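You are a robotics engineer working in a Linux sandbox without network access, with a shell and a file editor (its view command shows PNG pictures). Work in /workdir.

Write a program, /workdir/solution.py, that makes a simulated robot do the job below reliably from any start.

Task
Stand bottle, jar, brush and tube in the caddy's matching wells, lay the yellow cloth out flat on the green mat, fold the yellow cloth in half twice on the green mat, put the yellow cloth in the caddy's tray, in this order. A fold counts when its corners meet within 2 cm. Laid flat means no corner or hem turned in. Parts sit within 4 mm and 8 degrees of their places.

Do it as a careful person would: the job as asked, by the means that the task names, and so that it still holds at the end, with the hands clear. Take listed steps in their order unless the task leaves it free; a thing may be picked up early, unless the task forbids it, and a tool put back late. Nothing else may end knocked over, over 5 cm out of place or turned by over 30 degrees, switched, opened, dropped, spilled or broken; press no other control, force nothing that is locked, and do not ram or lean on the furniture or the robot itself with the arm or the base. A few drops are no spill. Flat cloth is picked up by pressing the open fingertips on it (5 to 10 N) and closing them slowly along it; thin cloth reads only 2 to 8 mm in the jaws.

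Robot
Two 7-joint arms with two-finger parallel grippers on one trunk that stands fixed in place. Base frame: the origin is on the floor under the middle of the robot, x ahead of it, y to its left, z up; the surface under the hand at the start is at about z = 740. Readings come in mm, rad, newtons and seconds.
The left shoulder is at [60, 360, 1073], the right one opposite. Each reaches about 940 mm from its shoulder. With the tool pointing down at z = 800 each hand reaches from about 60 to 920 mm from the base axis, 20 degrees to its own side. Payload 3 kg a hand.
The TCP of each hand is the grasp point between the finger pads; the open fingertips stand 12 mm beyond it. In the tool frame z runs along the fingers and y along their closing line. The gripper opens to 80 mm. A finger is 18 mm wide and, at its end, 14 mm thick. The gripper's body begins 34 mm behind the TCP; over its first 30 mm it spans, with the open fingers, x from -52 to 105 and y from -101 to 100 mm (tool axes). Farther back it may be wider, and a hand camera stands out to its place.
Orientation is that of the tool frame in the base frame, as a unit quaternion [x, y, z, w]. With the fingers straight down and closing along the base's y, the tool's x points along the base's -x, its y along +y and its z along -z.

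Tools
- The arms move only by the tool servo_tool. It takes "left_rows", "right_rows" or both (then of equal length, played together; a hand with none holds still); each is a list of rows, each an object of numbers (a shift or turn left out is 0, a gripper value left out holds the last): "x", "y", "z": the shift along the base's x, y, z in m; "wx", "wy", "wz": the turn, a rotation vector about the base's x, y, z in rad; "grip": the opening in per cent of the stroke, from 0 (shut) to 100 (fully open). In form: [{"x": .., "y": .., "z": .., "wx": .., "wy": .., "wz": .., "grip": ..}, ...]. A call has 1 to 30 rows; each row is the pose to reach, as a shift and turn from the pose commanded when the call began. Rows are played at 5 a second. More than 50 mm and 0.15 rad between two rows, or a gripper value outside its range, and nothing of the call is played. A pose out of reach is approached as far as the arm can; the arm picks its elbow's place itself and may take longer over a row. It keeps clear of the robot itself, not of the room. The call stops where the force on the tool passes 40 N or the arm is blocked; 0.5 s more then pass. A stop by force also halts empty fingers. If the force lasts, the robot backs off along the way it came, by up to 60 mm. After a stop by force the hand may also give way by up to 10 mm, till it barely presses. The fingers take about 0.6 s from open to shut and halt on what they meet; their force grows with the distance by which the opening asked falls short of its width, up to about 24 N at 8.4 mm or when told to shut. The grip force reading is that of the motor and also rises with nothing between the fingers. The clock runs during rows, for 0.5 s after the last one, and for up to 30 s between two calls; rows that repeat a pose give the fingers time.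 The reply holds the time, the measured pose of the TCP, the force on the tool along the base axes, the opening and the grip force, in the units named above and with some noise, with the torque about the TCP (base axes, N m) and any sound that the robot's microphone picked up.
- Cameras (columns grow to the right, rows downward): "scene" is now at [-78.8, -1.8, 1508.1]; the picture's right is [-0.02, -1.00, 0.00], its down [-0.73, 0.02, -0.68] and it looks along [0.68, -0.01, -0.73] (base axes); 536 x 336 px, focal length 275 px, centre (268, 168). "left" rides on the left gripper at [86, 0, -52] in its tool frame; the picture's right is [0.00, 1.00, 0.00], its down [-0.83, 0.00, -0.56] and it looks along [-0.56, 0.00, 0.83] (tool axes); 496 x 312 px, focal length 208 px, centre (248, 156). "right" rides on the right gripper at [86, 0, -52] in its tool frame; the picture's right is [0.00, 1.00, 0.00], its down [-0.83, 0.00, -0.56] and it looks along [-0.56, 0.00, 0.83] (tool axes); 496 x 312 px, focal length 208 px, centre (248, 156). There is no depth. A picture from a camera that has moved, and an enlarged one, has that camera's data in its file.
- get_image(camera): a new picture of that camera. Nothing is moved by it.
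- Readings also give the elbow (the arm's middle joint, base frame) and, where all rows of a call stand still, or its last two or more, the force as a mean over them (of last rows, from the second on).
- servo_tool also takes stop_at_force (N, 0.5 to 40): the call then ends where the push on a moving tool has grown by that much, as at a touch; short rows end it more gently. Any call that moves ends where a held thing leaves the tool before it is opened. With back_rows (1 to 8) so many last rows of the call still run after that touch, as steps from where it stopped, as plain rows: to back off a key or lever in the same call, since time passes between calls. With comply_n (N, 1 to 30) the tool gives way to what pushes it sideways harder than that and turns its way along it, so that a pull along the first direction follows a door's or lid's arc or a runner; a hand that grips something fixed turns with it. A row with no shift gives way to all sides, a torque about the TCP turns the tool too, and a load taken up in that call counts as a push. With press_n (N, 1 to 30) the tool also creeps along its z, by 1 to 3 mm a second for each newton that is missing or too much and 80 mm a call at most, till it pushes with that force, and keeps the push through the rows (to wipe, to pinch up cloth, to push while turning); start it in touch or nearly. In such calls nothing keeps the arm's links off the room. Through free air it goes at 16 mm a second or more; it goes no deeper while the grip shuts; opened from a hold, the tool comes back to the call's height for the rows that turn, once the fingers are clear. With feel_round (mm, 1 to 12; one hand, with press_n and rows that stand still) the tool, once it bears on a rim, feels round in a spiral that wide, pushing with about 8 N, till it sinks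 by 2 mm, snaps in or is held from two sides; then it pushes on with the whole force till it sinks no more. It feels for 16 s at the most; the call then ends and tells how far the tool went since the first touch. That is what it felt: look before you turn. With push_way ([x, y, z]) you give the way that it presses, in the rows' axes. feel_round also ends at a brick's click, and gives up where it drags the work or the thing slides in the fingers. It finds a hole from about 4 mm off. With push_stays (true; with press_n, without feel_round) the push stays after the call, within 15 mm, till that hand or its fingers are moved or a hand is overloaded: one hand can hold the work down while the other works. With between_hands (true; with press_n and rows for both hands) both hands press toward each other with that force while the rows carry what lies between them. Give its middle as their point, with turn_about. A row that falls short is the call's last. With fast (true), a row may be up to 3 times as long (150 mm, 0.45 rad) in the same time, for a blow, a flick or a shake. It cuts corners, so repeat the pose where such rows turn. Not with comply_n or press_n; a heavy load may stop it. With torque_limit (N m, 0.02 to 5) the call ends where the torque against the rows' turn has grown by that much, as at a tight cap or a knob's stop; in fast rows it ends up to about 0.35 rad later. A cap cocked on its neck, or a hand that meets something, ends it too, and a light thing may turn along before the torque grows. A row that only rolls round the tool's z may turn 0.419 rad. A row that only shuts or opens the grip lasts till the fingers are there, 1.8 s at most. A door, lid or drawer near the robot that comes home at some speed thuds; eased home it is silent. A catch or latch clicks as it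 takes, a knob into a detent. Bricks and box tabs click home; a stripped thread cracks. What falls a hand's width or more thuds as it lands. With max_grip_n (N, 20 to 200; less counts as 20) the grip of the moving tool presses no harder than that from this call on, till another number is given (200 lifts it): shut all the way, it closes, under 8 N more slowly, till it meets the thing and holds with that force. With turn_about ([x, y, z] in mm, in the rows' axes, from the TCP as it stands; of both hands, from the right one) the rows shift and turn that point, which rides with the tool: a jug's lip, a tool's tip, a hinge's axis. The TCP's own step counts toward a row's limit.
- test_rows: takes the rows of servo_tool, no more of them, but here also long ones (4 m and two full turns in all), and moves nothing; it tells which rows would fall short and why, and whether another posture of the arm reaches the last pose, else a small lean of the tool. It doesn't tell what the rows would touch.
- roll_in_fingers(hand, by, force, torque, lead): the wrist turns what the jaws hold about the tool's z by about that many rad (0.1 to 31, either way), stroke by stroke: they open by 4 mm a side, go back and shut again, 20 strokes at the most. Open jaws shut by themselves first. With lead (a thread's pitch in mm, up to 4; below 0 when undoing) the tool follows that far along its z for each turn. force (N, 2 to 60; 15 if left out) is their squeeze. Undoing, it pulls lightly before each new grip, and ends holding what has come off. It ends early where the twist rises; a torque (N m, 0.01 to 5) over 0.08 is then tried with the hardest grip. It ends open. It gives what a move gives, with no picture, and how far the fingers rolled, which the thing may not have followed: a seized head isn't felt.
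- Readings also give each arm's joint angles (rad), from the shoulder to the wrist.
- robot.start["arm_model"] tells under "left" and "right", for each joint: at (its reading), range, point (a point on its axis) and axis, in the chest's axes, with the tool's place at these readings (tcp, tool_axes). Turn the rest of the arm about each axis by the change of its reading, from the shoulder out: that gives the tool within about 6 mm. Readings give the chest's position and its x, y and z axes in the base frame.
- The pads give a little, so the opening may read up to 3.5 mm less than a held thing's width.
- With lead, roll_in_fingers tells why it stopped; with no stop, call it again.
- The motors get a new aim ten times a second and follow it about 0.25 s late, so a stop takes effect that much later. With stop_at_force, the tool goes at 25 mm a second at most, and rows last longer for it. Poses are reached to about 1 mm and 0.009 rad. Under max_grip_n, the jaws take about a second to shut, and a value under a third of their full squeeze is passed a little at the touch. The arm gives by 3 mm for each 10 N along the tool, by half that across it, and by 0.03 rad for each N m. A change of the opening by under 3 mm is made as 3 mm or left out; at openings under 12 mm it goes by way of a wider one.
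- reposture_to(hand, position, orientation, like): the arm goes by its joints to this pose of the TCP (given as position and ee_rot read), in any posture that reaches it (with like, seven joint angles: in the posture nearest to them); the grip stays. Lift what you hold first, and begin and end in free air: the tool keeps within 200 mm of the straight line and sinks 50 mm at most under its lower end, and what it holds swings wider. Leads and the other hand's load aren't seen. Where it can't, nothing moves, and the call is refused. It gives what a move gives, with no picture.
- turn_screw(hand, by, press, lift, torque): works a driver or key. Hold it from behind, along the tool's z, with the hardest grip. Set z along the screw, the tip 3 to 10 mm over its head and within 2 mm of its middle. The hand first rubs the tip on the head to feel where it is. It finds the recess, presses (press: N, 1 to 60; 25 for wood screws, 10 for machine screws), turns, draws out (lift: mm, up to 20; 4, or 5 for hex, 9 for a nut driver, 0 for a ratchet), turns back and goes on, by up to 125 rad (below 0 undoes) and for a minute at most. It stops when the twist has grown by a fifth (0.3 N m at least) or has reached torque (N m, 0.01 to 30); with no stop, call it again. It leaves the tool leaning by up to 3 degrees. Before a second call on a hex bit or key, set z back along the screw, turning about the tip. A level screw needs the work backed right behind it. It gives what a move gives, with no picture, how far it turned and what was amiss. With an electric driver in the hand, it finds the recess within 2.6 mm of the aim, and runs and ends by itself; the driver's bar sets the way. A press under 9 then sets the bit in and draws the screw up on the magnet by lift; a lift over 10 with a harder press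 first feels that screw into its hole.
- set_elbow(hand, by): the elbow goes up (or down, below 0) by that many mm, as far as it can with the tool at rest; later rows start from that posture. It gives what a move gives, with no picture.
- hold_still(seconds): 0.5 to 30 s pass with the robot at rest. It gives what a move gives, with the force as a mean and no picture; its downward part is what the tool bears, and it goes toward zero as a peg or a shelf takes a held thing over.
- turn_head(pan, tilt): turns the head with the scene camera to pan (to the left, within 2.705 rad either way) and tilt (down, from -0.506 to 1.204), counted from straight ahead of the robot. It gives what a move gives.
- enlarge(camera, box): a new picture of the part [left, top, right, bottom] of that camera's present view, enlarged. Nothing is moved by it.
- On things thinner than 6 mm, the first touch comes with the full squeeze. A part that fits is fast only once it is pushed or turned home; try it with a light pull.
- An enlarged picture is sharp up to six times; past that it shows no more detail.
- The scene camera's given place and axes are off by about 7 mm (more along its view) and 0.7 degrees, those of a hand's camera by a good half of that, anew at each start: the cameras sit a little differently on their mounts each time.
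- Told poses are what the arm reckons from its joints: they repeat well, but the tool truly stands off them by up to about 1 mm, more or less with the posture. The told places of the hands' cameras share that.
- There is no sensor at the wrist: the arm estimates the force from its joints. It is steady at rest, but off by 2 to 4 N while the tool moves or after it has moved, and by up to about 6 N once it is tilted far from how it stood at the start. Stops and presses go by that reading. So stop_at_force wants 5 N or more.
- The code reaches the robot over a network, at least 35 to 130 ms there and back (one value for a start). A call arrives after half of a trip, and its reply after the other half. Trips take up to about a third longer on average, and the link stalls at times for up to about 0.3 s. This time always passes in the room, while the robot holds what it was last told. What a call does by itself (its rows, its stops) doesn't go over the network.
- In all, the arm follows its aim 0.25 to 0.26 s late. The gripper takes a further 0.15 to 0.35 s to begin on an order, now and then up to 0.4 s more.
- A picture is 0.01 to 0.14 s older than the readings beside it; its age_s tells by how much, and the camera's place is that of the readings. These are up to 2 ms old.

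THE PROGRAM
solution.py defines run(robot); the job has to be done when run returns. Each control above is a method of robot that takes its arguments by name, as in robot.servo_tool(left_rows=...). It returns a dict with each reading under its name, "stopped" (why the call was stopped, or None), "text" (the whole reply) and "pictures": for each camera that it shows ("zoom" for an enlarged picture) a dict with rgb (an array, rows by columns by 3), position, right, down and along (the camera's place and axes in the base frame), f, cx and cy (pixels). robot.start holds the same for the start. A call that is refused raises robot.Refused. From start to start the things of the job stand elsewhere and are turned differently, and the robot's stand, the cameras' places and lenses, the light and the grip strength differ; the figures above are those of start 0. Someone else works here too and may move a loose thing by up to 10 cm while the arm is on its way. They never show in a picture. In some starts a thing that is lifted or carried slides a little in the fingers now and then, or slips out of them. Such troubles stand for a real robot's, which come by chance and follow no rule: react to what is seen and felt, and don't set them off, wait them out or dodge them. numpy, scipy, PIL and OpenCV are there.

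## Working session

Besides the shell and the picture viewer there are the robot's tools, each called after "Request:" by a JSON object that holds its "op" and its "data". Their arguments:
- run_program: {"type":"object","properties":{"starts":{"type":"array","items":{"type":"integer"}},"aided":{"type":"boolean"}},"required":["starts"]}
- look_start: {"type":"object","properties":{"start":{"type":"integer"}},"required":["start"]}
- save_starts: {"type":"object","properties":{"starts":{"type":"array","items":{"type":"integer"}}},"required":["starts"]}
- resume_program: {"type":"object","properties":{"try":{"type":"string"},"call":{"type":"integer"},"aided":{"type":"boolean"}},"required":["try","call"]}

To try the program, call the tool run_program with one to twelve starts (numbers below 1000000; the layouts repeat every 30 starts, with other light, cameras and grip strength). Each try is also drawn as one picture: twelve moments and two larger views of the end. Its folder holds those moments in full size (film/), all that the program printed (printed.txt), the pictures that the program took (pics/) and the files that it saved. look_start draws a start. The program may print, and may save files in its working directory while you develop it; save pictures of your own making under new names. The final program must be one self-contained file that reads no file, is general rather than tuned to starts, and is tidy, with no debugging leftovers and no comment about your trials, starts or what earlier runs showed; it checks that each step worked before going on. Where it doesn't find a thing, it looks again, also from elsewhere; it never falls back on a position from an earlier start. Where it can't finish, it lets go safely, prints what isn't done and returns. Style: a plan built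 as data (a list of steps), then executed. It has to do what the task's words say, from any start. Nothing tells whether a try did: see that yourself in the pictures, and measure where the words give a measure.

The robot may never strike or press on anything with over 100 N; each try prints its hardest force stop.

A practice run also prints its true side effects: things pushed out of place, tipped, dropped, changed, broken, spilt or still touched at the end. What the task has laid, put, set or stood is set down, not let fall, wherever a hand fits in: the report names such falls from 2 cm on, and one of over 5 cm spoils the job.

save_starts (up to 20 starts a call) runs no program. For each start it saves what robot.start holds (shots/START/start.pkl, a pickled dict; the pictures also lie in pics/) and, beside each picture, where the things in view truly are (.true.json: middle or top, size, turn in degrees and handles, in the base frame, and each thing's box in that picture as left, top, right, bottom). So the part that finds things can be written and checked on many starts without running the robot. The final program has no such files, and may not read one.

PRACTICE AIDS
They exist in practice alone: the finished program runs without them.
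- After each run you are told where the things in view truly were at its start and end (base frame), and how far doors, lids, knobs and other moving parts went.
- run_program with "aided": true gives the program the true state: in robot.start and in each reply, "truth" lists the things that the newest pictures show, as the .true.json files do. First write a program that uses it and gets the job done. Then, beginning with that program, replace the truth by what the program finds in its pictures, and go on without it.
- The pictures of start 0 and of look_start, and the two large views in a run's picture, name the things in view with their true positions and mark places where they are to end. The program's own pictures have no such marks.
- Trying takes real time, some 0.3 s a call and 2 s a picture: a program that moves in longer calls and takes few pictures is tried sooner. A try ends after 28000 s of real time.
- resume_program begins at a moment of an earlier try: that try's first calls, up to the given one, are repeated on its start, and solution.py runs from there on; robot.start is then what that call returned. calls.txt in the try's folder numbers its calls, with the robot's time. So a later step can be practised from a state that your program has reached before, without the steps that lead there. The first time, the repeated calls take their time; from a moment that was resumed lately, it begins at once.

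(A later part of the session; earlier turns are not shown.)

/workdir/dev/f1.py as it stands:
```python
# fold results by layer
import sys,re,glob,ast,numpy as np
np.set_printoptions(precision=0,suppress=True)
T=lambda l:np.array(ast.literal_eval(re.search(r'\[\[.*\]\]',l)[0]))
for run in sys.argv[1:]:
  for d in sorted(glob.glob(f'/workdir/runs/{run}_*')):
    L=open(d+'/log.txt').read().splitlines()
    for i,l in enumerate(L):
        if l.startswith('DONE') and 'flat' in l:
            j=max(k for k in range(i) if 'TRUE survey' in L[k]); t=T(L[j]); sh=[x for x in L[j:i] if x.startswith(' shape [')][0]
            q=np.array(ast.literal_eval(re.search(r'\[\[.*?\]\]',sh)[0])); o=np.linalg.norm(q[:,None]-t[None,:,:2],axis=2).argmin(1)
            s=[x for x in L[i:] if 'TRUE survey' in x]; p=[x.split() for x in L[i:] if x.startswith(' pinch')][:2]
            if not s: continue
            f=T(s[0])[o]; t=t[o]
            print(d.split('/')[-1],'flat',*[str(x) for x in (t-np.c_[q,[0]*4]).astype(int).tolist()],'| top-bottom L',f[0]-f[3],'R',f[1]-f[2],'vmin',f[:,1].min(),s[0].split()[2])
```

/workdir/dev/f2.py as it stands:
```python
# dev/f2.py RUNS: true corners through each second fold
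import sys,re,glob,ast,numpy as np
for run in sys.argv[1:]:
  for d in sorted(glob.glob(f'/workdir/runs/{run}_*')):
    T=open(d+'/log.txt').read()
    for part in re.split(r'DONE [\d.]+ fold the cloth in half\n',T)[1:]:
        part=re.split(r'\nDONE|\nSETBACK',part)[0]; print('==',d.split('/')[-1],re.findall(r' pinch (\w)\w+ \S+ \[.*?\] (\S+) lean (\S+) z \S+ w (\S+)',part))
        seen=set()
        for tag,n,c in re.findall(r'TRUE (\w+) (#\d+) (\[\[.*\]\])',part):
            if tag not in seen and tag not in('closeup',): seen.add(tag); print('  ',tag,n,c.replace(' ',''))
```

Request:
{"op": "run_program", "data": {"starts": [0,1,2,3,4,5,7,8,9,13,17,24], "aided": true}}

```text
start 0: the program ran to its end; ended at 1031 s after 661 calls; force stops 0; side effects: none; picture: runs/044_start0/film.png
truly, at the start (base frame, mm): alcohol bottle middle [477.0, 152.0, 788.0], turned -45.0 degrees; flux jar middle [481.0, 7.0, 765.0], turned -45.0 degrees; dusting brush middle [407.0, 74.0, 783.0], turned -45.0 degrees; swab tube middle [548.0, 81.0, 778.0], turned -45.0 degrees; yellow cloth middle [819.0, -204.0, 758.0], its own corners [[892.0, -138.0, 741.0], [866.0, -225.0, 741.0], [788.0, -258.0, 744.0], [729.0, -131.0, 741.0]], 21% lying open; caddy's tray top [481.0, 78.0, 744.0], turned -45.0 degrees; cleaning caddy middle [506.0, 103.0, 751.0], turned -45.0 degrees
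truly, at the end (base frame, mm): alcohol bottle middle [524.0, 240.0, 788.0], turned -45.0 degrees; flux jar middle [568.0, 194.0, 765.0], turned -45.0 degrees; dusting brush middle [612.0, 152.0, 783.0], turned -45.0 degrees; swab tube middle [649.0, 116.0, 778.0], turned -45.0 degrees; yellow cloth middle [731.0, -126.0, 749.0], its own corners [[813.0, -282.0, 741.0], [604.0, -151.0, 741.0], [749.0, 60.0, 746.0], [739.0, -86.0, 741.0]], 58% lying open; green mat top [827.0, -191.0, 740.0], turned -45.0 degrees; caddy's tray top [481.0, 78.0, 744.0], turned -45.0 degrees; cleaning caddy middle [505.0, 103.0, 751.0], turned -45.0 degrees
Not done: lay the cloth out flat on the mat; fold the cloth in half; fold the cloth in half again; put the cloth in the tray; find the cloth; lay the cloth out flat on the mat; fold the cloth in half; fold the cloth in half again; put the cloth in the tray; find the cloth; lay the cloth out flat on the mat; fold the cloth in half; fold the cloth in half again; put the cloth in the tray

start 1: the program ran to its end; ended at 1028 s after 610 calls; force stops 0; side effects: none; picture: runs/044_start1/film.png
truly, at the start (base frame, mm): alcohol bottle middle [477.0, 223.0, 788.0], turned -45.0 degrees; flux jar middle [481.0, 78.0, 765.0], turned -45.0 degrees; dusting brush middle [407.0, 145.0, 783.0], turned -45.0 degrees; swab tube middle [548.0, 152.0, 778.0], turned -45.0 degrees; yellow cloth middle [819.0, -133.0, 758.0], its own corners [[892.0, -68.0, 741.0], [866.0, -154.0, 741.0], [788.0, -187.0, 744.0], [729.0, -60.0, 741.0]], 21% lying open; green mat top [827.0, -120.0, 740.0], turned -45.0 degrees; caddy's tray top [481.0, 148.0, 744.0], turned -45.0 degrees; cleaning caddy middle [506.0, 173.0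, 751.0], turned -45.0 degrees
truly, at the end (base frame, mm): alcohol bottle middle [523.0, 310.0, 788.0], turned -45.0 degrees; flux jar middle [569.0, 265.0, 765.0], turned -46.0 degrees; dusting brush middle [612.0, 221.0, 783.0], turned -45.0 degrees; swab tube middle [646.0, 187.0, 778.0], turned -45.0 degrees; yellow cloth middle [716.0, -57.0, 743.0], its own corners [[514.0, -62.0, 742.0], [715.0, 57.0, 743.0], [923.0, -41.0, 742.0], [731.0, -257.0, 741.0]], 88% lying open; green mat top [827.0, -120.0, 740.0], turned -45.0 degrees; caddy's tray top [481.0, 148.0, 744.0], turned -45.0 degrees; cleaning caddy middle [505.0, 173.0, 751.0], turned -45.0 degrees
Not done: lay the cloth out flat on the mat; fold the cloth in half; fold the cloth in half again; put the cloth in the tray; leave all items in their wells; find the cloth; lay the cloth out flat on the mat; fold the cloth in half; fold the cloth in half again; put the cloth in the tray; find the cloth; lay the cloth out flat on the mat; fold the cloth in half; fold the cloth in half again; put the cloth in the tray; find the cloth; lay the cloth out flat on the mat; fold the cloth in half; fold the cloth in half again; put the cloth in the tray

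start 2: the program ran to its end; ended at 1051 s after 627 calls; force stops 0; side effects: none; picture: runs/044_start2/film.png
truly, at the start (base frame, mm): alcohol bottle middle [477.0, 152.0, 788.0], turned -45.0 degrees; flux jar middle [481.0, 7.0, 765.0], turned -45.0 degrees; dusting brush middle [407.0, 74.0, 783.0], turned -45.0 degrees; swab tube middle [548.0, 81.0, 778.0], turned -45.0 degrees; yellow cloth middle [819.0, -204.0, 758.0], its own corners [[892.0, -138.0, 741.0], [866.0, -225.0, 741.0], [788.0, -258.0, 744.0], [729.0, -131.0, 741.0]], 21% lying open; green mat top [827.0, -191.0, 740.0], turned -45.0 degrees; caddy's tray top [481.0, 78.0, 744.0], turned -45.0 degrees; cleaning caddy middle [506.0, 103.0, 751.0], turned -45.0 degrees
truly, at the end (base frame, mm): alcohol bottle middle [522.0, 240.0, 788.0], turned -44.0 degrees; flux jar middle [568.0, 195.0, 765.0], turned -45.0 degrees; dusting brush middle [611.0, 153.0, 783.0], turned -45.0 degrees; swab tube middle [646.0, 117.0, 778.0], turned -61.0 degrees; yellow cloth middle [692.0, -126.0, 746.0], its own corners [[690.0, -325.0, 754.0], [576.0, -112.0, 772.0], [706.0, 72.0, 744.0], [752.0, -87.0, 741.0]], 72% lying open; green mat top [827.0, -191.0, 740.0], turned -45.0 degrees; caddy's tray top [480.0, 78.0, 744.0], turned -45.0 degrees; cleaning caddy middle [505.0, 103.0, 751.0], turned -45.0 degrees
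Not done: lay the cloth out flat on the mat; fold the cloth in half; fold the cloth in half again; put the cloth in the tray; find the cloth; lay the cloth out flat on the mat; fold the cloth in half; fold the cloth in half again; put the cloth in the tray; find the cloth; lay the cloth out flat on the mat; fold the cloth in half; fold the cloth in half again; put the cloth in the tray

start 3: the program ran to its end; ended at 1003 s after 626 calls; force stops 0; side effects: none; picture: runs/044_start3/film.png
truly, at the start (base frame, mm): alcohol bottle middle [442.0, 187.0, 788.0], turned -45.0 degrees; flux jar middle [445.0, 42.0, 765.0], turned -45.0 degrees; dusting brush middle [371.0, 110.0, 783.0], turned -45.0 degrees; swab tube middle [513.0, 117.0, 778.0], turned -45.0 degrees; yellow cloth middle [784.0, -168.0, 758.0], its own corners [[857.0, -103.0, 741.0], [831.0, -190.0, 741.0], [752.0, -223.0, 744.0], [694.0, -95.0, 741.0]], 21% lying open; green mat top [792.0, -156.0, 740.0], turned -45.0 degrees; caddy's tray top [445.0, 113.0, 744.0], turned -45.0 degrees; cleaning caddy middle [470.0, 138.0, 751.0], turned -45.0 degrees
truly, at the end (base frame, mm): alcohol bottle middle [488.0, 275.0, 788.0], turned -45.0 degrees; flux jar middle [534.0, 228.0, 765.0], turned -45.0 degrees; dusting brush middle [577.0, 187.0, 783.0], turned -45.0 degrees; swab tube middle [612.0, 151.0, 778.0], turned -45.0 degrees; yellow cloth middle [643.0, -23.0, 750.0], its own corners [[645.0, -182.0, 757.0], [602.0, -111.0, 745.0], [746.0, 105.0, 746.0], [738.0, 72.0, 765.0]], 38% lying open; green mat top [792.0, -156.0, 740.0], turned -45.0 degrees; caddy's tray top [445.0, 113.0, 744.0], turned -45.0 degrees; cleaning caddy middle [470.0, 138.0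, 751.0], turned -45.0 degrees
Not done: lay the cloth out flat on the mat; fold the cloth in half; fold the cloth in half again; put the cloth in the tray; leave all items in their wells; find the cloth; lay the cloth out flat on the mat; fold the cloth in half; fold the cloth in half again; put the cloth in the tray; find the cloth; lay the cloth out flat on the mat; fold the cloth in half; fold the cloth in half again; put the cloth in the tray; find the cloth; lay the cloth out flat on the mat; fold the cloth in half; fold the cloth in half again; put the cloth in the tray

start 4: the program ran to its end; ended at 1074 s after 700 calls; force stops 1, the hardest at 40 N; side effects: none; picture: runs/044_start4/film.png
truly, at the start (base frame, mm): alcohol bottle middle [477.0, 152.0, 788.0], turned -45.0 degrees; flux jar middle [481.0, 7.0, 765.0], turned -45.0 degrees; dusting brush middle [407.0, 74.0, 783.0], turned -45.0 degrees; swab tube middle [548.0, 81.0, 778.0], turned -45.0 degrees; yellow cloth middle [819.0, -204.0, 758.0], its own corners [[892.0, -138.0, 741.0], [866.0, -225.0, 741.0], [788.0, -258.0, 744.0], [729.0, -131.0, 741.0]], 21% lying open; green mat top [827.0, -191.0, 740.0], turned -45.0 degrees; caddy's tray top [481.0, 78.0, 744.0], turned -45.0 degrees; cleaning caddy middle [506.0, 103.0, 751.0], turned -45.0 degrees
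truly, at the end (base frame, mm): alcohol bottle middle [525.0, 241.0, 788.0], turned -45.0 degrees; flux jar middle [570.0, 194.0, 765.0], turned -45.0 degrees; dusting brush middle [612.0, 153.0, 783.0], turned -45.0 degrees; swab tube middle [647.0, 117.0, 778.0], turned -44.0 degrees; yellow cloth middle [733.0, -125.0, 746.0], its own corners [[743.0, -332.0, 741.0], [590.0, -132.0, 762.0], [767.0, 71.0, 743.0], [780.0, -110.0, 741.0]], 66% lying open; green mat top [827.0, -191.0, 740.0], turned -45.0 degrees; caddy's tray top [481.0, 78.0, 744.0], turned -45.0 degrees; cleaning caddy middle [505.0, 103.0, 751.0], turned -45.0 degrees
Not done: lay the cloth out flat on the mat; fold the cloth in half; fold the cloth in half again; put the cloth in the tray; leave all items in their wells; find the cloth; lay the cloth out flat on the mat; fold the cloth in half; fold the cloth in half again; put the cloth in the tray; find the cloth; lay the cloth out flat on the mat; fold the cloth in half; fold the cloth in half again; put the cloth in the tray; find the cloth; lay the cloth out flat on the mat; fold the cloth in half; fold the cloth in half again; put the cloth in the tray

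start 5: the program ran to its end; ended at 1024 s after 616 calls; force stops 0; side effects: none; picture: runs/044_start5/film.png
truly, at the start (base frame, mm): alcohol bottle middle [477.0, 152.0, 788.0], turned -45.0 degrees; flux jar middle [481.0, 7.0, 765.0], turned -45.0 degrees; dusting brush middle [407.0, 74.0, 783.0], turned -45.0 degrees; swab tube middle [548.0, 81.0, 778.0], turned -45.0 degrees; yellow cloth middle [819.0, -204.0, 758.0], its own corners [[892.0, -138.0, 741.0], [866.0, -225.0, 741.0], [788.0, -258.0, 744.0], [729.0, -131.0, 741.0]], 21% lying open; green mat top [827.0, -191.0, 740.0], turned -45.0 degrees; caddy's tray top [481.0, 78.0, 744.0], turned -45.0 degrees; cleaning caddy middle [506.0, 103.0, 751.0], turned -45.0 degrees
truly, at the end (base frame, mm): alcohol bottle middle [523.0, 240.0, 788.0], turned -45.0 degrees; flux jar middle [569.0, 194.0, 765.0], turned -45.0 degrees; dusting brush middle [612.0, 152.0, 783.0], turned -45.0 degrees; swab tube middle [647.0, 116.0, 778.0], turned -44.0 degrees; yellow cloth middle [659.0, -145.0, 746.0], its own corners [[669.0, -238.0, 747.0], [652.0, -240.0, 747.0], [670.0, -247.0, 743.0], [674.0, -238.0, 741.0]], 25% lying open; green mat top [827.0, -191.0, 740.0], turned -45.0 degrees; caddy's tray top [481.0, 78.0, 744.0], turned -45.0 degrees; cleaning caddy middle [505.0, 103.0, 751.0], turned -45.0 degrees
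Not done: put the cloth in the tray; leave all items in their wells; find the cloth; lay the cloth out flat on the mat; fold the cloth in half; fold the cloth in half again; put the cloth in the tray; find the cloth; lay the cloth out flat on the mat; fold the cloth in half; fold the cloth in half again; put the cloth in the tray; find the cloth; lay the cloth out flat on the mat; fold the cloth in half; fold the cloth in half again; put the cloth in the tray

start 7: the program ran to its end; ended at 1071 s after 629 calls; force stops 0; side effects: none; picture: runs/044_start7/film.png
truly, at the start (base frame, mm): alcohol bottle middle [477.0, 223.0, 788.0], turned -45.0 degrees; flux jar middle [481.0, 78.0, 765.0], turned -45.0 degrees; dusting brush middle [407.0, 145.0, 783.0], turned -45.0 degrees; swab tube middle [548.0, 152.0, 778.0], turned -45.0 degrees; yellow cloth middle [819.0, -133.0, 758.0], its own corners [[892.0, -68.0, 741.0], [866.0, -154.0, 741.0], [788.0, -187.0, 744.0], [729.0, -60.0, 741.0]], 21% lying open; green mat top [827.0, -120.0, 740.0], turned -45.0 degrees; caddy's tray top [481.0, 148.0, 744.0], turned -45.0 degrees; cleaning caddy middle [506.0, 173.0, 751.0], turned -45.0 degrees
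truly, at the end (base frame, mm): alcohol bottle middle [523.0, 310.0, 788.0], turned -45.0 degrees; flux jar middle [569.0, 263.0, 765.0], turned -45.0 degrees; dusting brush middle [611.0, 222.0, 783.0], turned -45.0 degrees; swab tube middle [648.0, 188.0, 778.0], turned -45.0 degrees; yellow cloth middle [708.0, 20.0, 747.0], its own corners [[724.0, -158.0, 743.0], [596.0, -72.0, 756.0], [837.0, 64.0, 741.0], [694.0, 69.0, 741.0]], 46% lying open; green mat top [827.0, -120.0, 740.0], turned -45.0 degrees; caddy's tray top [480.0, 148.0, 744.0], turned -45.0 degrees; cleaning caddy middle [505.0, 173.0, 751.0], turned -45.0 degrees
Not done: lay the cloth out flat on the mat; fold the cloth in half; fold the cloth in half again; put the cloth in the tray; leave all items in their wells; find the cloth; lay the cloth out flat on the mat; fold the cloth in half; fold the cloth in half again; put the cloth in the tray; find the cloth; lay the cloth out flat on the mat; fold the cloth in half; fold the cloth in half again; put the cloth in the tray; find the cloth; lay the cloth out flat on the mat; fold the cloth in half; fold the cloth in half again; put the cloth in the tray

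start 8: the program ran to its end; ended at 1025 s after 585 calls; force stops 1, the hardest at 40 N; side effects: none; picture: runs/044_start8/film.png
truly, at the start (base frame, mm): alcohol bottle middle [442.0, 258.0, 788.0], turned -45.0 degrees; flux jar middle [445.0, 113.0, 765.0], turned -45.0 degrees; dusting brush middle [371.0, 180.0, 783.0], turned -45.0 degrees; swab tube middle [513.0, 187.0, 778.0], turned -45.0 degrees; yellow cloth middle [784.0, -98.0, 758.0], its own corners [[857.0, -32.0, 741.0], [831.0, -119.0, 741.0], [752.0, -152.0, 744.0], [694.0, -24.0, 741.0]], 21% lying open; green mat top [792.0, -85.0, 740.0], turned -45.0 degrees; caddy's tray top [445.0, 184.0, 744.0], turned -45.0 degrees; cleaning caddy middle [470.0, 209.0, 751.0], turned -45.0 degrees
truly, at the end (base frame, mm): alcohol bottle middle [489.0, 346.0, 788.0], turned -45.0 degrees; flux jar middle [534.0, 300.0, 765.0], turned -45.0 degrees; dusting brush middle [577.0, 258.0, 783.0], turned -45.0 degrees; swab tube middle [612.0, 223.0, 778.0], turned -45.0 degrees; yellow cloth middle [679.0, -4.0, 744.0], its own corners [[731.0, 138.0, 742.0], [520.0, -9.0, 741.0], [686.0, -205.0, 747.0], [819.0, 4.0, 760.0]], 77% lying open; green mat top [792.0, -85.0, 740.0], turned -45.0 degrees; caddy's tray top [445.0, 184.0, 744.0], turned -45.0 degrees; cleaning caddy middle [470.0, 209.0, 751.0], turned -45.0 degrees
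Not done: lay the cloth out flat on the mat; fold the cloth in half; fold the cloth in half again; put the cloth in the tray; leave all items in their wells; find the cloth; lay the cloth out flat on the mat; fold the cloth in half; fold the cloth in half again; put the cloth in the tray; find the cloth; lay the cloth out flat on the mat; fold the cloth in half; fold the cloth in half again; put the cloth in the tray; find the cloth; lay the cloth out flat on the mat; fold the cloth in half; fold the cloth in half again; put the cloth in the tray

start 9: the program ran to its end; ended at 1043 s after 642 calls; force stops 0; side effects: none; picture: runs/044_start9/film.png
truly, at the start (base frame, mm): alcohol bottle middle [477.0, 152.0, 788.0], turned -45.0 degrees; flux jar middle [481.0, 7.0, 765.0], turned -45.0 degrees; dusting brush middle [407.0, 74.0, 783.0], turned -45.0 degrees; swab tube middle [548.0, 81.0, 778.0], turned -45.0 degrees; yellow cloth middle [819.0, -204.0, 758.0], its own corners [[892.0, -138.0, 741.0], [866.0, -225.0, 741.0], [788.0, -258.0, 744.0], [729.0, -131.0, 741.0]], 21% lying open; green mat top [827.0, -191.0, 740.0], turned -45.0 degrees; caddy's tray top [481.0, 78.0, 744.0], turned -45.0 degrees; cleaning caddy middle [506.0, 103.0, 751.0], turned -45.0 degrees
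truly, at the end (base frame, mm): alcohol bottle middle [525.0, 239.0, 788.0], turned -45.0 degrees; flux jar middle [570.0, 194.0, 765.0], turned -45.0 degrees; dusting brush middle [612.0, 152.0, 783.0], turned -45.0 degrees; swab tube middle [647.0, 115.0, 778.0], turned -45.0 degrees; yellow cloth middle [715.0, -123.0, 749.0], its own corners [[700.0, -188.0, 762.0], [767.0, 8.0, 741.0], [546.0, -124.0, 746.0], [765.0, -297.0, 746.0]], 52% lying open; green mat top [827.0, -191.0, 740.0], turned -45.0 degrees; caddy's tray top [481.0, 78.0, 744.0], turned -45.0 degrees; cleaning caddy middle [506.0, 103.0, 751.0], turned -45.0 degrees
Not done: lay the cloth out flat on the mat; fold the cloth in half; fold the cloth in half again; put the cloth in the tray; find the cloth; lay the cloth out flat on the mat; fold the cloth in half; fold the cloth in half again; put the cloth in the tray; find the cloth; lay the cloth out flat on the mat; fold the cloth in half; fold the cloth in half again; put the cloth in the tray

start 13: the program ran to its end; ended at 1014 s after 586 calls; force stops 0; side effects: none; picture: runs/044_start13/film.png
truly, at the start (base frame, mm): alcohol bottle middle [442.0, 187.0, 788.0], turned -45.0 degrees; flux jar middle [445.0, 42.0, 765.0], turned -45.0 degrees; dusting brush middle [371.0, 110.0, 783.0], turned -45.0 degrees; swab tube middle [513.0, 117.0, 778.0], turned -45.0 degrees; yellow cloth middle [784.0, -168.0, 758.0], its own corners [[857.0, -103.0, 741.0], [831.0, -190.0, 741.0], [752.0, -223.0, 744.0], [694.0, -95.0, 741.0]], 21% lying open; green mat top [792.0, -156.0, 740.0], turned -45.0 degrees; caddy's tray top [445.0, 113.0, 744.0], turned -45.0 degrees; cleaning caddy middle [470.0, 138.0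, 751.0], turned -45.0 degrees
truly, at the end (base frame, mm): alcohol bottle middle [493.0, 279.0, 788.0], turned -46.0 degrees; flux jar middle [538.0, 234.0, 765.0], turned -45.0 degrees; dusting brush middle [581.0, 191.0, 783.0], turned -46.0 degrees; swab tube middle [616.0, 156.0, 778.0], turned -45.0 degrees; yellow cloth middle [676.0, -81.0, 749.0], its own corners [[731.0, -162.0, 745.0], [721.0, 55.0, 741.0], [505.0, -82.0, 747.0], [686.0, -185.0, 743.0]], 54% lying open; green mat top [792.0, -156.0, 740.0], turned -45.0 degrees; caddy's tray top [450.0, 118.0, 744.0], turned -45.0 degrees; cleaning caddy middle [474.0, 142.0, 751.0], turned -45.0 degrees
Not done: lay the cloth out flat on the mat; fold the cloth in half; fold the cloth in half again; put the cloth in the tray; find the cloth; lay the cloth out flat on the mat; fold the cloth in half; fold the cloth in half again; put the cloth in the tray; find the cloth; lay the cloth out flat on the mat; fold the cloth in half; fold the cloth in half again; put the cloth in the tray

start 17: the program ran to its end; ended at 1008 s after 649 calls; force stops 0; side effects: none; picture: runs/044_start17/film.png
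truly, at the start (base frame, mm): alcohol bottle middle [407.0, 223.0, 788.0], turned -45.0 degrees; flux jar middle [410.0, 78.0, 765.0], turned -45.0 degrees; dusting brush middle [336.0, 145.0, 783.0], turned -45.0 degrees; swab tube middle [477.0, 152.0, 778.0], turned -45.0 degrees; yellow cloth middle [749.0, -133.0, 758.0], its own corners [[822.0, -68.0, 741.0], [795.0, -154.0, 741.0], [717.0, -187.0, 744.0], [659.0, -60.0, 741.0]], 21% lying open; green mat top [757.0, -120.0, 740.0], turned -45.0 degrees; caddy's tray top [410.0, 148.0, 744.0], turned -45.0 degrees; cleaning caddy middle [435.0, 173.0, 751.0], turned -45.0 degrees
truly, at the end (base frame, mm): alcohol bottle middle [454.0, 311.0, 788.0], turned -45.0 degrees; flux jar middle [500.0, 265.0, 765.0], turned -45.0 degrees; dusting brush middle [542.0, 223.0, 783.0], turned -45.0 degrees; swab tube middle [577.0, 186.0, 778.0], turned -45.0 degrees; yellow cloth middle [573.0, -68.0, 745.0], its own corners [[626.0, -212.0, 741.0], [441.0, 8.0, 741.0], [441.0, 11.0, 746.0], [618.0, -206.0, 752.0]], 45% lying open; green mat top [757.0, -120.0, 740.0], turned -45.0 degrees; caddy's tray top [410.0, 149.0, 744.0], turned -45.0 degrees; cleaning caddy middle [435.0, 173.0, 751.0], turned -45.0 degrees
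Not done: lay the cloth out flat on the mat; fold the cloth in half; fold the cloth in half again; put the cloth in the tray; find the cloth; lay the cloth out flat on the mat; fold the cloth in half; fold the cloth in half again; put the cloth in the tray; find the cloth; lay the cloth out flat on the mat; fold the cloth in half; fold the cloth in half again; put the cloth in the tray

start 24: the program ran to its end; ended at 1043 s after 638 calls; force stops 0; side effects: none; picture: runs/044_start24/film.png
truly, at the start (base frame, mm): alcohol bottle middle [407.0, 223.0, 788.0], turned -45.0 degrees; flux jar middle [410.0, 78.0, 765.0], turned -45.0 degrees; dusting brush middle [336.0, 145.0, 783.0], turned -45.0 degrees; swab tube middle [477.0, 152.0, 778.0], turned -45.0 degrees; yellow cloth middle [749.0, -133.0, 758.0], its own corners [[822.0, -68.0, 741.0], [795.0, -154.0, 741.0], [717.0, -187.0, 744.0], [659.0, -60.0, 741.0]], 21% lying open; green mat top [757.0, -120.0, 740.0], turned -45.0 degrees; caddy's tray top [410.0, 148.0, 744.0], turned -45.0 degrees; cleaning caddy middle [435.0, 173.0, 751.0], turned -45.0 degrees
truly, at the end (base frame, mm): alcohol bottle middle [454.0, 311.0, 788.0], turned -45.0 degrees; flux jar middle [499.0, 265.0, 765.0], turned -45.0 degrees; dusting brush middle [543.0, 223.0, 783.0], turned -46.0 degrees; swab tube middle [578.0, 188.0, 778.0], turned -45.0 degrees; yellow cloth middle [596.0, -46.0, 759.0], its own corners [[600.0, -10.0, 741.0], [638.0, -14.0, 741.0], [693.0, 21.0, 743.0], [636.0, -15.0, 741.0]], 22% lying open; green mat top [757.0, -120.0, 740.0], turned -45.0 degrees; caddy's tray top [410.0, 149.0, 744.0], turned -45.0 degrees; cleaning caddy middle [435.0, 174.0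, 751.0], turned -45.0 degrees
Not done: lay the cloth out flat on the mat; fold the cloth in half; fold the cloth in half again; put the cloth in the tray; leave all items in their wells; find the cloth; lay the cloth out flat on the mat; fold the cloth in half; fold the cloth in half again; put the cloth in the tray; find the cloth; lay the cloth out flat on the mat; fold the cloth in half; fold the cloth in half again; put the cloth in the tray; find the cloth; lay the cloth out flat on the mat; fold the cloth in half; fold the cloth in half again; put the cloth in the tray
```

```bash
cd /workdir; python dev/lay.py 044
```

```text
0: SPREAD !an_arm_fell_short_of_i [#42:276] SPREAD !a_tip_of_the_cloth_lie [#52:555 c_105 d_52] NEAR [#60:848 d_17] =FLAT@409
     =FOLD1@448
     UNTIDY !the_cloth_lies_out_of_ [#78:376] SPREAD !a_tip_of_the_cloth_lie [#89:190] SPREAD [#101:550 b^22 c^48 d^17] NEAR [#109:831 d^17] =FLAT@684
     =FOLD1@726
     =FOLD2@765
     =TRAY@819
     SPREAD !a_tip_of_the_cloth_lie [#156:196] SPREAD [#172:516 a_50 b_42 c_29 d^26]
1: SPREAD [#45:589 a^20 b_25 c_82 d^25] NEAR [#53:750 a_21 d^43] in !an_arm_fell_short_of_i [#55:750 a_21 d^43] NEAR [#61:764 a_27 d^35] in [#67:771 a_24 d_38] SIDE !the_cloth_lies_out_of_ [#71:770 a_24 d_37] NEAR !the_cloth_lies_out_of_ [#75:771 a_24 d_38] NEAR !the_cloth_lies_out_of_ [#77:771 a_24 d_37] SPREAD [#89:542 a_42 b^31 c_50 d_24] SPREAD [#101:599] NEAR [#107:753 a^26 d_65] in !an_arm_fell_short_of_i [#110:731 a^25 d^65] NEAR [#116:767 a^27 d_62] in !an_arm_fell_short_of_i [#119:739 a^32 d_67] NEAR [#125:750 a_36 d_72] in [#132:813 d^32] FLIP [#137:535] NEAR [#147:784 a_21 d^61]
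2: !the_bottle_met_the_rim !the_bottle_does_not_st !stopped_in_row_4_(left SPREAD [#53:493] NEAR [#59:745 a^17 d_63] in !an_arm_fell_short_of_i [#62:770 d_56] NEAR [#70:800 a^14 d_41] in !an_arm_fell_short_of_i [#73:802 d_41] NEAR [#81:787 a^18 d_54] in !an_arm_fell_short_of_i [#85:801 d_54] NEAR [#93:857 a^15] in [#99:840] =FLAT@706
     =FOLD1@748
     =FOLD2@792
     =TRAY@848
     SPREAD !a_tip_of_the_cloth_lie [#150:523] SPREAD [#162:639 a^51 c_138 d^37]
3: SPREAD [#45:680 b_17 c^89] NEAR [#51:771 d^44] in !an_arm_fell_short_of_i [#55:784 d^36] NEAR [#61:860] =FLAT@433
     =FOLD1@475
     UNTIDY !the_cloth_is_no_longer [#79:397] SPREAD [#97:612 a_38 b^34 c_70] NEAR [#103:828 a_38] in [#106:839 a_34] SIDE [#112:842 b_15] =FLAT@716
     =FOLD1@758
     UNTIDY !the_cloth_lies_out_of_ [#130:386] SPREAD [#149:322] SPREAD [#161:324]
4: SPREAD [#43:620 a_24 b_33 c_116] NEAR [#49:854] =FLAT@300
     =FOLD1@341
     UNTIDY !the_cloth_lies_out_of_ [#67:396] SPREAD !a_tip_of_the_cloth_lie [#82:680 b_59 c_25 d_41] SPREAD [#94:464] SPREAD [#108:569] NEAR [#116:837 c^14] =FLAT@685
     =FOLD1@723
     SPREAD [#158:419] SPREAD [#172:385] SPREAD **40N@1060.1 [#184:593 a^33 b_21 c_52 d^38]
5: SPREAD [#43:530] NEAR [#49:821 c_36] in !an_arm_fell_short_of_i [#53:839 c_36] NEAR [#59:841 c_35] in [#63:824 c_40] SIDE [#69:848 d_38] in [#74:820 d_35] FLIP [#81:546 a^28] NEAR [#91:830] in !an_arm_fell_short_of_i [#93:829] SPREAD [#105:515] NEAR [#113:771 c_41] in [#117:781 c_36] FLIP [#122:544 b^34] NEAR [#132:856] =FLAT@940
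     =FOLD1@980
     =FOLD2@1021
    
7: SPREAD [#43:646] NEAR [#49:743 b_14 c_39 d_27] in !an_arm_fell_short_of_i [#51:743 b_15 c_39 d_28] SPREAD [#63:455] NEAR [#71:819] in !an_arm_fell_short_of_i [#73:819] NEAR [#81:827] in !an_arm_fell_short_of_i [#83:826] NEAR [#91:832] =FLAT@643
     SPREAD [#119:665 b^18 c_112 d^29] NEAR [#127:804 a_15 d^43] in !an_arm_fell_short_of_i [#129:804 a_16 d^43] SPREAD [#142:352] SPREAD [#154:384]
8: SPREAD [#43:486] NEAR [#51:792 a^14 c_34] in !an_arm_fell_short_of_i [#53:792 a^14 c_34] NEAR [#61:805 c_37] in !an_arm_fell_short_of_i [#63:806 a^14 c_37] NEAR [#69:775 b_34 c_52] in !an_arm_fell_short_of_i [#71:776 b_33 c_52] NEAR [#79:739 b_16 c_59] in !an_arm_fell_short_of_i [#83:767 b^15 c_55] SPREAD [#95:603] SPREAD [#107:529] NEAR [#113:686 a^21 c^31 d^57] in !an_arm_fell_short_of_i [#115:686 a^21 c^31 d^57] NEAR [#121:686 a^18 b^18 c^43 d_67] in !an_arm_fell_short_of_i [#123:685 a^18 b^18 c^43 d_66] NEAR [#129:710 a^20 c^29 d^45] in **40N@966.3 !an_arm_fell_short_of_i [#133:711 a^22 c^33 d_43] NEAR [#139:677 a_22 c^42 d_48]
9: SPREAD [#43:517] SPREAD [#55:602 c_150 d_43] NEAR [#63:800 a^17] in [#70:809] FLIP [#75:548] NEAR [#85:827 d_47] in [#89:826 d_38] SIDE [#97:837] =FLAT@678
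     =FOLD1@719
     =FOLD2@761
     UNTIDY UNTIDY [#117:260] =TRAY@847
     SPREAD !a_tip_of_the_cloth_lie [#154:490 b^40 c^95 d^30] SPREAD [#166:472]
13: SPREAD [#45:567] NEAR [#51:811 a^18 c_58 d_14] in !an_arm_fell_short_of_i [#54:835 c_56] NEAR [#60:846 c_52] in [#62:845 c_51] SIDE [#70:847 d_23] in [#73:837 d_22] SIDE [#79:852] in [#82:853] =FLAT@591
     =FOLD1@637
     =FOLD2@682
     =TRAY@740
     SPREAD [#141:334] SPREAD [#153:486 b^59 c^74]
17: SPREAD [#43:576] NEAR [#49:829] in [#55:824] SIDE [#61:838 a^14] =FLAT@417
     =FOLD1@461
     =FOLD2@504
     =TRAY@557
     SPREAD [#117:605 b_38 c_107 d^45] NEAR [#127:751 a_22 c_68 d_67] in [#133:806 c_49] FLIP [#140:552] NEAR [#148:845] =FLAT@918
     =FOLD1@960
     UNTIDY !the_cloth_lies_out_of_ [#166:383]
24: SPREAD [#43:359] SPREAD [#56:538 b^72 c_110 d^51] SPREAD [#72:677 b_16 c_47 d^16] NEAR [#78:844 c_52] in [#81:830 c_48] FLIP [#86:578] NEAR [#96:819 c^38] in [#101:815] SIDE [#107:857 c^18] =FLAT@774
     =FOLD1@817
     SPREAD !a_tip_of_the_cloth_lie [#144:293] SPREAD !a_tip_of_the_cloth_lie [#149:203] SPREAD !a_tip_of_the_cloth_lie [#154:160]
```

```bash
cd /workdir && for s in 1 2 3 5 7 8 13; do grep -B3 "SETBACK.*fell short.*smooth" runs/044_start$s/log.txt | egrep " stroke |TEXT|STOP" | cut -c1-230 | head -4; done; echo; grep -h " stroke " -A1 runs/044_*/log.txt | grep -B1 "stroked" | grep " stroke " | awk '{print $2,$3,$4,$7,$8,$9,$10,$11,$12}' | head -40
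```

```text
 stroke left [-201.7, -112.7] [-283.7, -109.1] 82 0.0 [-20.9, -120.6] [0.0, 0.0]
TEXT 361.0 left hand out of reach, approached as far as the arm can: row 19 (row 19: the arm would meet the other arm; short by 22.0 mm and 0.0 rad)
 stroke right [-42.4, -115.9] [50.6, -115.0] 93 0.0 [-185.4, -117.3] [1.4, -1.4]
TEXT 738.9 left hand out of reach, approached as far as the arm can: row 6 (row 6: the arm would meet the other arm; short by 42.0 mm and 0.0 rad)
 stroke right [-47.8, -118.7] [45.0, -113.6] 93 0.0 [-199.6, -126.9] [1.5, -1.3]
TEXT 410.4 left hand out of reach, approached as far as the arm can: row 6 (row 6: the arm would meet the other arm; short by 21.0 mm and 0.0 rad)
 stroke right [-44.2, -117.2] [39.7, -121.2] 84 0.0 [-227.0, -108.5] [0.0, -0.0]
TEXT 489.1 left hand out of reach, approached as far as the arm can: row 6 (row 6: the arm would meet the other arm; short by 9.0 mm and 0.0 rad)
 stroke left [-191.9, -16.1] [-301.9, -15.3] 110 -0.24 [-28.9, -17.3] [-2.5, 2.6]
TEXT 384.9 left hand out of reach, approached as far as the arm can: row 7 (row 7: the arm would meet the other arm; short by 15.0 mm and 0.0 rad)
 stroke left [-218.5, 86.4] [-272.0, 85.0] 98 0.0 [-34.6, 91.0] [4.0, 1.3]
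TEXT 340.9 left hand out of reach, approached as far as the arm can: row 10 (row 10: the arm would meet the other arm; short by 32.0 mm and 0.0 rad)
 stroke left [-257.3, 41.4] [-268.2, 105.2] 89 -0.36 [-226.8, -138.1] [2.1, 2.9]
TEXT 632.1 left hand out of reach, approached as far as the arm can: row 15 (row 15: the arm would meet the other arm; short by 12.0 mm and 0.0 rad)
 stroke left [-209.8, -108.5] [-301.7, -105.0] 92 0.0 [-27.9, -115.3] [0.0, 0.0]
TEXT 340.2 left hand out of reach, approached as far as the arm can: row 19 (row 19: the arm would meet the other arm; short by 19.0 mm and 0.0 rad)
 stroke left [-213.4, -17.3] [-288.4, -16.5] 75 0.0 [-25.4, -19.3] [0.0, 0.0]
TEXT 511.7 left hand out of reach, approached as far as the arm can: row 19 (row 19: the arm would meet the other arm; short by 10.0 mm and 0.0 rad)
 stroke left [-211.6, -118.7] [-293.5, -116.6] 82 0.0 [-27.6, -123.3] [0.0, 0.0]
TEXT 358.6 left hand out of reach, approached as far as the arm can: row 19 (row 19: the arm would meet the other arm; short by 12.0 mm and 0.0 rad)
 stroke left [-216.6, -15.9] [-301.6, -15.5] 85 -0.24 [-34.6, -16.9] [-1.4, 1.4]
TEXT 427.0 left hand out of reach, approached as far as the arm can: row 20 (row 20: the arm would meet the other arm; short by 21.0 mm and 0.0 rad)
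 stroke right [-46.6, -113.2] [37.3, -110.3] 84 0.0 [-231.5, -119.5] [0.0, -0.0]
TEXT 379.9 left hand out of reach, approached as far as the arm can: row 6 (row 6: the arm would meet the other arm; short by 40.0 mm and 0.0 rad)

left [-175.7, -120.0] 101 0.0 [-6.7, -116.9] [-1.4, 1.4]
right [-33.7, -117.4] 95 0.0 [-200.7, -120.4] [1.4, -1.4]
left [-184.7, -12.5] 99 0.0 [-19.7, -9.5] [-0.0, 1.9]
right [-213.1, -114.0] 89 0.0 [-247.4, 61.7] [0.0, -0.0]
left [-187.4, -117.3] 106 0.0 [-16.4, -115.6] [-1.4, 1.4]
left [-188.5, -118.0] 105 0.0 [-16.6, -124.0] [-1.4, 1.5]
left [-194.9, -101.9] 119 0.0 [-28.5, -116.3] [-1.3, 1.5]
left [-192.5, 6.2] 98 0.0 [-27.1, -8.2] [0.6, 0.2]
left [-212.6, 55.1] 117 0.0 [-234.8, -112.4] [1.6, 1.2]
right [-231.0, -83.7] 100 0.0 [-207.0, 96.7] [0.0, -0.0]
left [-200.5, -118.4] 92 0.0 [-19.7, -112.2] [-1.5, 1.3]
left [-186.5, 100.5] 93 0.0 [-5.6, 97.6] [3.7, 1.3]
right [-235.5, -96.4] 80 0.0 [-245.3, 62.3] [0.0, -0.0]
left [-202.7, -124.1] 88 0.0 [-24.7, -119.0] [-1.4, 1.4]
right [-49.7, -119.7] 89 0.0 [-227.7, -124.8] [0.0, -0.0]
left [-213.7, -17.6] 78 0.0 [-27.8, -12.3] [0.0, 0.0]
right [-52.8, -13.0] 75 0.0 [-239.7, -18.3] [0.0, -0.0]
left [-191.0, -24.3] 108 0.0 [-20.1, -18.0] [-1.5, 1.4]
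right [-47.1, -19.0] 95 0.0 [-223.0, -25.5] [0.0, -0.0]
left [-195.0, 19.6] 120 0.0 [-219.6, -136.5] [1.6, 1.2]
right [-215.0, -106.8] 108 0.0 [-188.9, 58.1] [-1.6, -1.2]
left [-190.6, -126.4] 106 0.0 [-22.9, -117.3] [-1.5, 1.3]
left [-196.0, -109.9] 98 0.0 [-19.2, -118.4] [-1.3, 1.5]
left [-201.7, -123.5] 93 0.0 [-21.7, -119.6] [-1.4, 1.4]
right [-47.7, -120.1] 83 0.0 [-237.7, -124.2] [0.0, -0.0]
left [-208.6, -122.5] 81 0.0 [-16.7, -117.1] [-1.5, 1.4]
right [-46.7, -117.9] 79 0.0 [-237.6, -123.3] [0.0, -0.0]
left [-204.6, 93.1] 108 0.0 [-56.7, 97.2] [4.0, 1.4]
right [-229.1, -105.6] 78 0.0 [-245.7, 56.6] [0.0, -0.0]
left [-217.1, 105.9] 118 -0.5 [-48.7, 67.8] [-1.0, 3.3]
left [-200.2, -7.2] 91 -0.12 [-15.2, -4.6] [-1.4, 1.4]
right [-50.2, -5.1] 97 0.0 [-228.2, -7.6] [0.0, -0.0]
left [-191.7, 101.7] 120 -0.5 [-28.6, 23.9] [-2.3, 2.6]
left [-206.7, -122.6] 85 0.0 [-21.7, -124.0] [0.0, 0.0]
right [-50.7, -123.8] 86 0.0 [-233.7, -122.4] [0.0, -0.0]
right [-237.9, -92.6] 120 0.0 [-250.6, 73.9] [0.0, -0.0]
left [-207.2, -129.0] 75 0.0 [-19.2, -124.3] [-1.4, 1.4]
right [-46.2, -125.0] 77 0.0 [-203.2, -128.9] [1.4, -1.4]
left [-215.7, -11.1] 77 0.0 [-17.7, -14.5] [0.0, 0.0]
right [-54.7, -13.9] 88 0.0 [-242.7, -10.7] [0.0, -0.0]
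```

```bash
cd /workdir && python dev/f1.py 044 | cut -c1-170; python dev/f2.py 044 | egrep "==|survey"; grep -h "intray" -A1 runs/044_*/log.txt | cut -c1-200
```

```text
044_start0 flat [8, -6, 2] [-2, -1, 1] [0, -5, 1] [3, -17, 1] | top-bottom L [ 4 -2  1] R [-2 16  2] vmin -171 #68
044_start0 flat [1, -1, 4] [-4, -2, 1] [1, -7, 8] [6, -16, 18] | top-bottom L [-1 24  6] R [-7 -6  1] vmin -184 #117
044_start13 flat [9, -2, 1] [3, -1, 6] [5, -10, 12] [4, -4, 7] | top-bottom L [ 18 -14   0] R [13  4  5] vmin -171 #90
044_start17 flat [11, 9, 15] [7, 2, 2] [1, 1, 5] [-2, 3, 2] | top-bottom L [ 0  2 16] R [-8 -6  5] vmin -172 #69
044_start17 flat [2, 0, 5] [0, 7, 7] [-1, -1, 17] [-1, 4, 5] | top-bottom L [ 2 -3  3] R [-6 -2 13] vmin -172 #156
044_start2 flat [11, -3, 15] [-2, -6, 9] [-4, -4, 1] [9, -4, 1] | top-bottom L [11 -3 11] R [-2 -5  9] vmin -173 #107
044_start24 flat [11, -3, 4] [4, 0, 5] [-8, -17, 3] [0, -6, 9] | top-bottom L [ 17 -33   3] R [15 -1  6] vmin -188 #115
044_start3 flat [6, 1, 2] [1, 5, 6] [-3, -1, 1] [4, -3, 16] | top-bottom L [ 3 -3  4] R [ 2 -3  3] vmin -169 #69
044_start3 flat [2, -6, 7] [-3, 15, 1] [-8, -2, 16] [-4, -8, 4] | top-bottom L [-11  13   4] R [-12  -2   2] vmin -171 #120
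044_start4 flat [1, 5, 9] [0, 4, 1] [-2, -2, 1] [0, -6, 6] | top-bottom L [12 -7 12] R [ 3 -1  0] vmin -172 #57
044_start4 flat [1, -5, 1] [-6, 1, 5] [-5, -14, 18] [-6, -2, 1] | top-bottom L [ 19 -14  -5] R [14  1  3] vmin -176 #124
044_start5 flat [-1, 3, 2] [-1, 6, 7] [4, 5, 3] [3, 2, 7] | top-bottom L [ 3 -2  2] R [-2 15 10] vmin -175 #140
044_start7 flat [7, 5, 1] [-2, 6, 15] [4, 3, 1] [-5, -2, 8] | top-bottom L [ 2 -3 -4] R [ 5 -1  9] vmin -162 #99
044_start9 flat [1, 7, 1] [-3, 3, 14] [-4, -1, 5] [-5, -5, 1] | top-bottom L [7 1 0] R [ 0  1 16] vmin -170 #105
== 044_start0 [('l', '70.0', '0.1', '3.8'), ('r', '70.0', '0.36', '8.6')]
== 044_start0 [('l', '70.0', '0.1', '3.4'), ('r', '70.0', '0.36', '3.8')]
   survey #129 [[-75,-146,1],[-104,-151,11],[-91,-146,5],[-100,-156,9]]
== 044_start13 [('l', '70.0', '0.1', '3.8'), ('r', '70.0', '0.36', '4.3')]
   survey #102 [[-95,-152,1],[-89,-143,6],[-91,-155,4],[-81,-138,1]]
== 044_start17 [('l', '70.0', '0.1', '3.8'), ('r', '70.0', '0.36', '4.2')]
   survey #81 [[-91,-153,19],[-86,-139,1],[-100,-164,1],[-93,-157,2]]
== 044_start17 [('l', '70.0', '0.1', '3.8'), ('r', '70.0', '0.36', '10.5')]
== 044_start2 [('l', '70.0', '0.1', '3.5'), ('r', '70.0', '0.36', '3.8')]
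   survey #119 [[-95,-165,9],[-88,-148,17],[-109,-169,1],[-113,-172,3]]
== 044_start24 [('l', '70.0', '0.1', '3.1'), ('r', '70.0', '0.36', '3.8')]
   survey #127 [[-88,-153,6],[-64,-136,4],[-94,-148,1],[-99,-150,1]]
== 044_start3 [('l', '70.0', '0.1', '11.5'), ('r', '70.0', '0.36', '4.6')]
== 044_start3 [('l', '70.0', '0.1', '8.0'), ('r', '70.0', '0.36', '3.7')]
== 044_start4 [('l', '70.0', '0.1', '10.5'), ('r', '70.0', '0.36', '4.0')]
== 044_start4 [('l', '70.0', '0.1', '4.0'), ('r', '70.0', '0.36', '3.8')]
   survey #136 [[-102,-164,1],[-75,-141,1],[-95,-173,6],[-114,-167,4]]
== 044_start5 [('l', '70.0', '0.1', '3.7'), ('r', '70.0', '0.36', '4.8')]
   survey #152 [[-78,-142,7],[-88,-156,7],[-71,-148,3],[-74,-139,1]]
== 044_start9 [('l', '70.0', '0.1', '4.4'), ('r', '70.0', '0.36', '4.2')]
   survey #117 [[-86,-154,1],[-83,-137,4],[-79,-153,7],[-95,-163,3]]
  TRUE intray #140 [[80, 67, 5], [74, 35, 13], [78, 53, 8], [87, 44, 16]] 0.27 33.0
 shape [[-497.0, -144.0], [-358.0, -154.0], [-344.0, 12.0], [-502.0, 9.0]] sides [139.0, 167.0, 158.0, 153.0] stray 10 gaps [11.0, 2.0, 13.0, 12.0] trueoff [183.0, 133.0, 11.0, 144.0] meet [15.0, 15.0
--
  TRUE intray #113 [[92, 28, 5], [84, 33, 10], [89, 31, 10], [71, 44, 5]] 0.27 26.0
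 shape [[-504.0, -145.0], [-357.0, -163.0], [-340.0, -9.0], [-488.0, 8.0]] sides [148.0, 155.0, 149.0, 154.0] stray 7 gaps [2.0, 6.0, 9.0, 4.0] trueoff [200.0, 143.0, 10.0, 129.0] meet [5.0, 6.0, 10.0
--
  TRUE intray #92 [[63, 61, 30], [84, 66, 5], [89, 58, 8], [81, 65, 7]] 0.26 30.0
 shape [[-493.0, -132.0], [-347.0, -136.0], [-348.0, 25.0], [-495.0, 10.0]] sides [146.0, 161.0, 148.0, 142.0] stray 11 gaps [3.0, 5.0, 15.0, 1.0] trueoff [187.0, 143.0, 11.0, 125.0] meet [4.0, 10.0, 
--
  TRUE intray #130 [[84, 65, 14], [57, 69, 25], [89, 55, 5], [89, 52, 8]] 0.27 27.0
 shape [[-494.0, -140.0], [-354.0, -153.0], [-345.0, 18.0], [-503.0, 5.0]] sides [141.0, 171.0, 159.0, 145.0] stray 8 gaps [3.0, 3.0, 11.0, 0.0] trueoff [190.0, 147.0, 13.0, 126.0] meet [5.0, 15.0, 16
--
  TRUE intray #134 [[90, 64, 5], [17, 58, 10], [62, 71, 11], [92, 58, 12]] 0.3 32.0
 shape [[-495.0, -144.0], [-333.0, -140.0], [-340.0, 17.0], [-520.0, 4.0]] sides [163.0, 157.0, 181.0, 150.0] stray 8 gaps [9.0, 3.0, 10.0, 1.0] trueoff [166.0, 145.0, 9.0, 102.0] meet [9.0, 30.0, 32.
```

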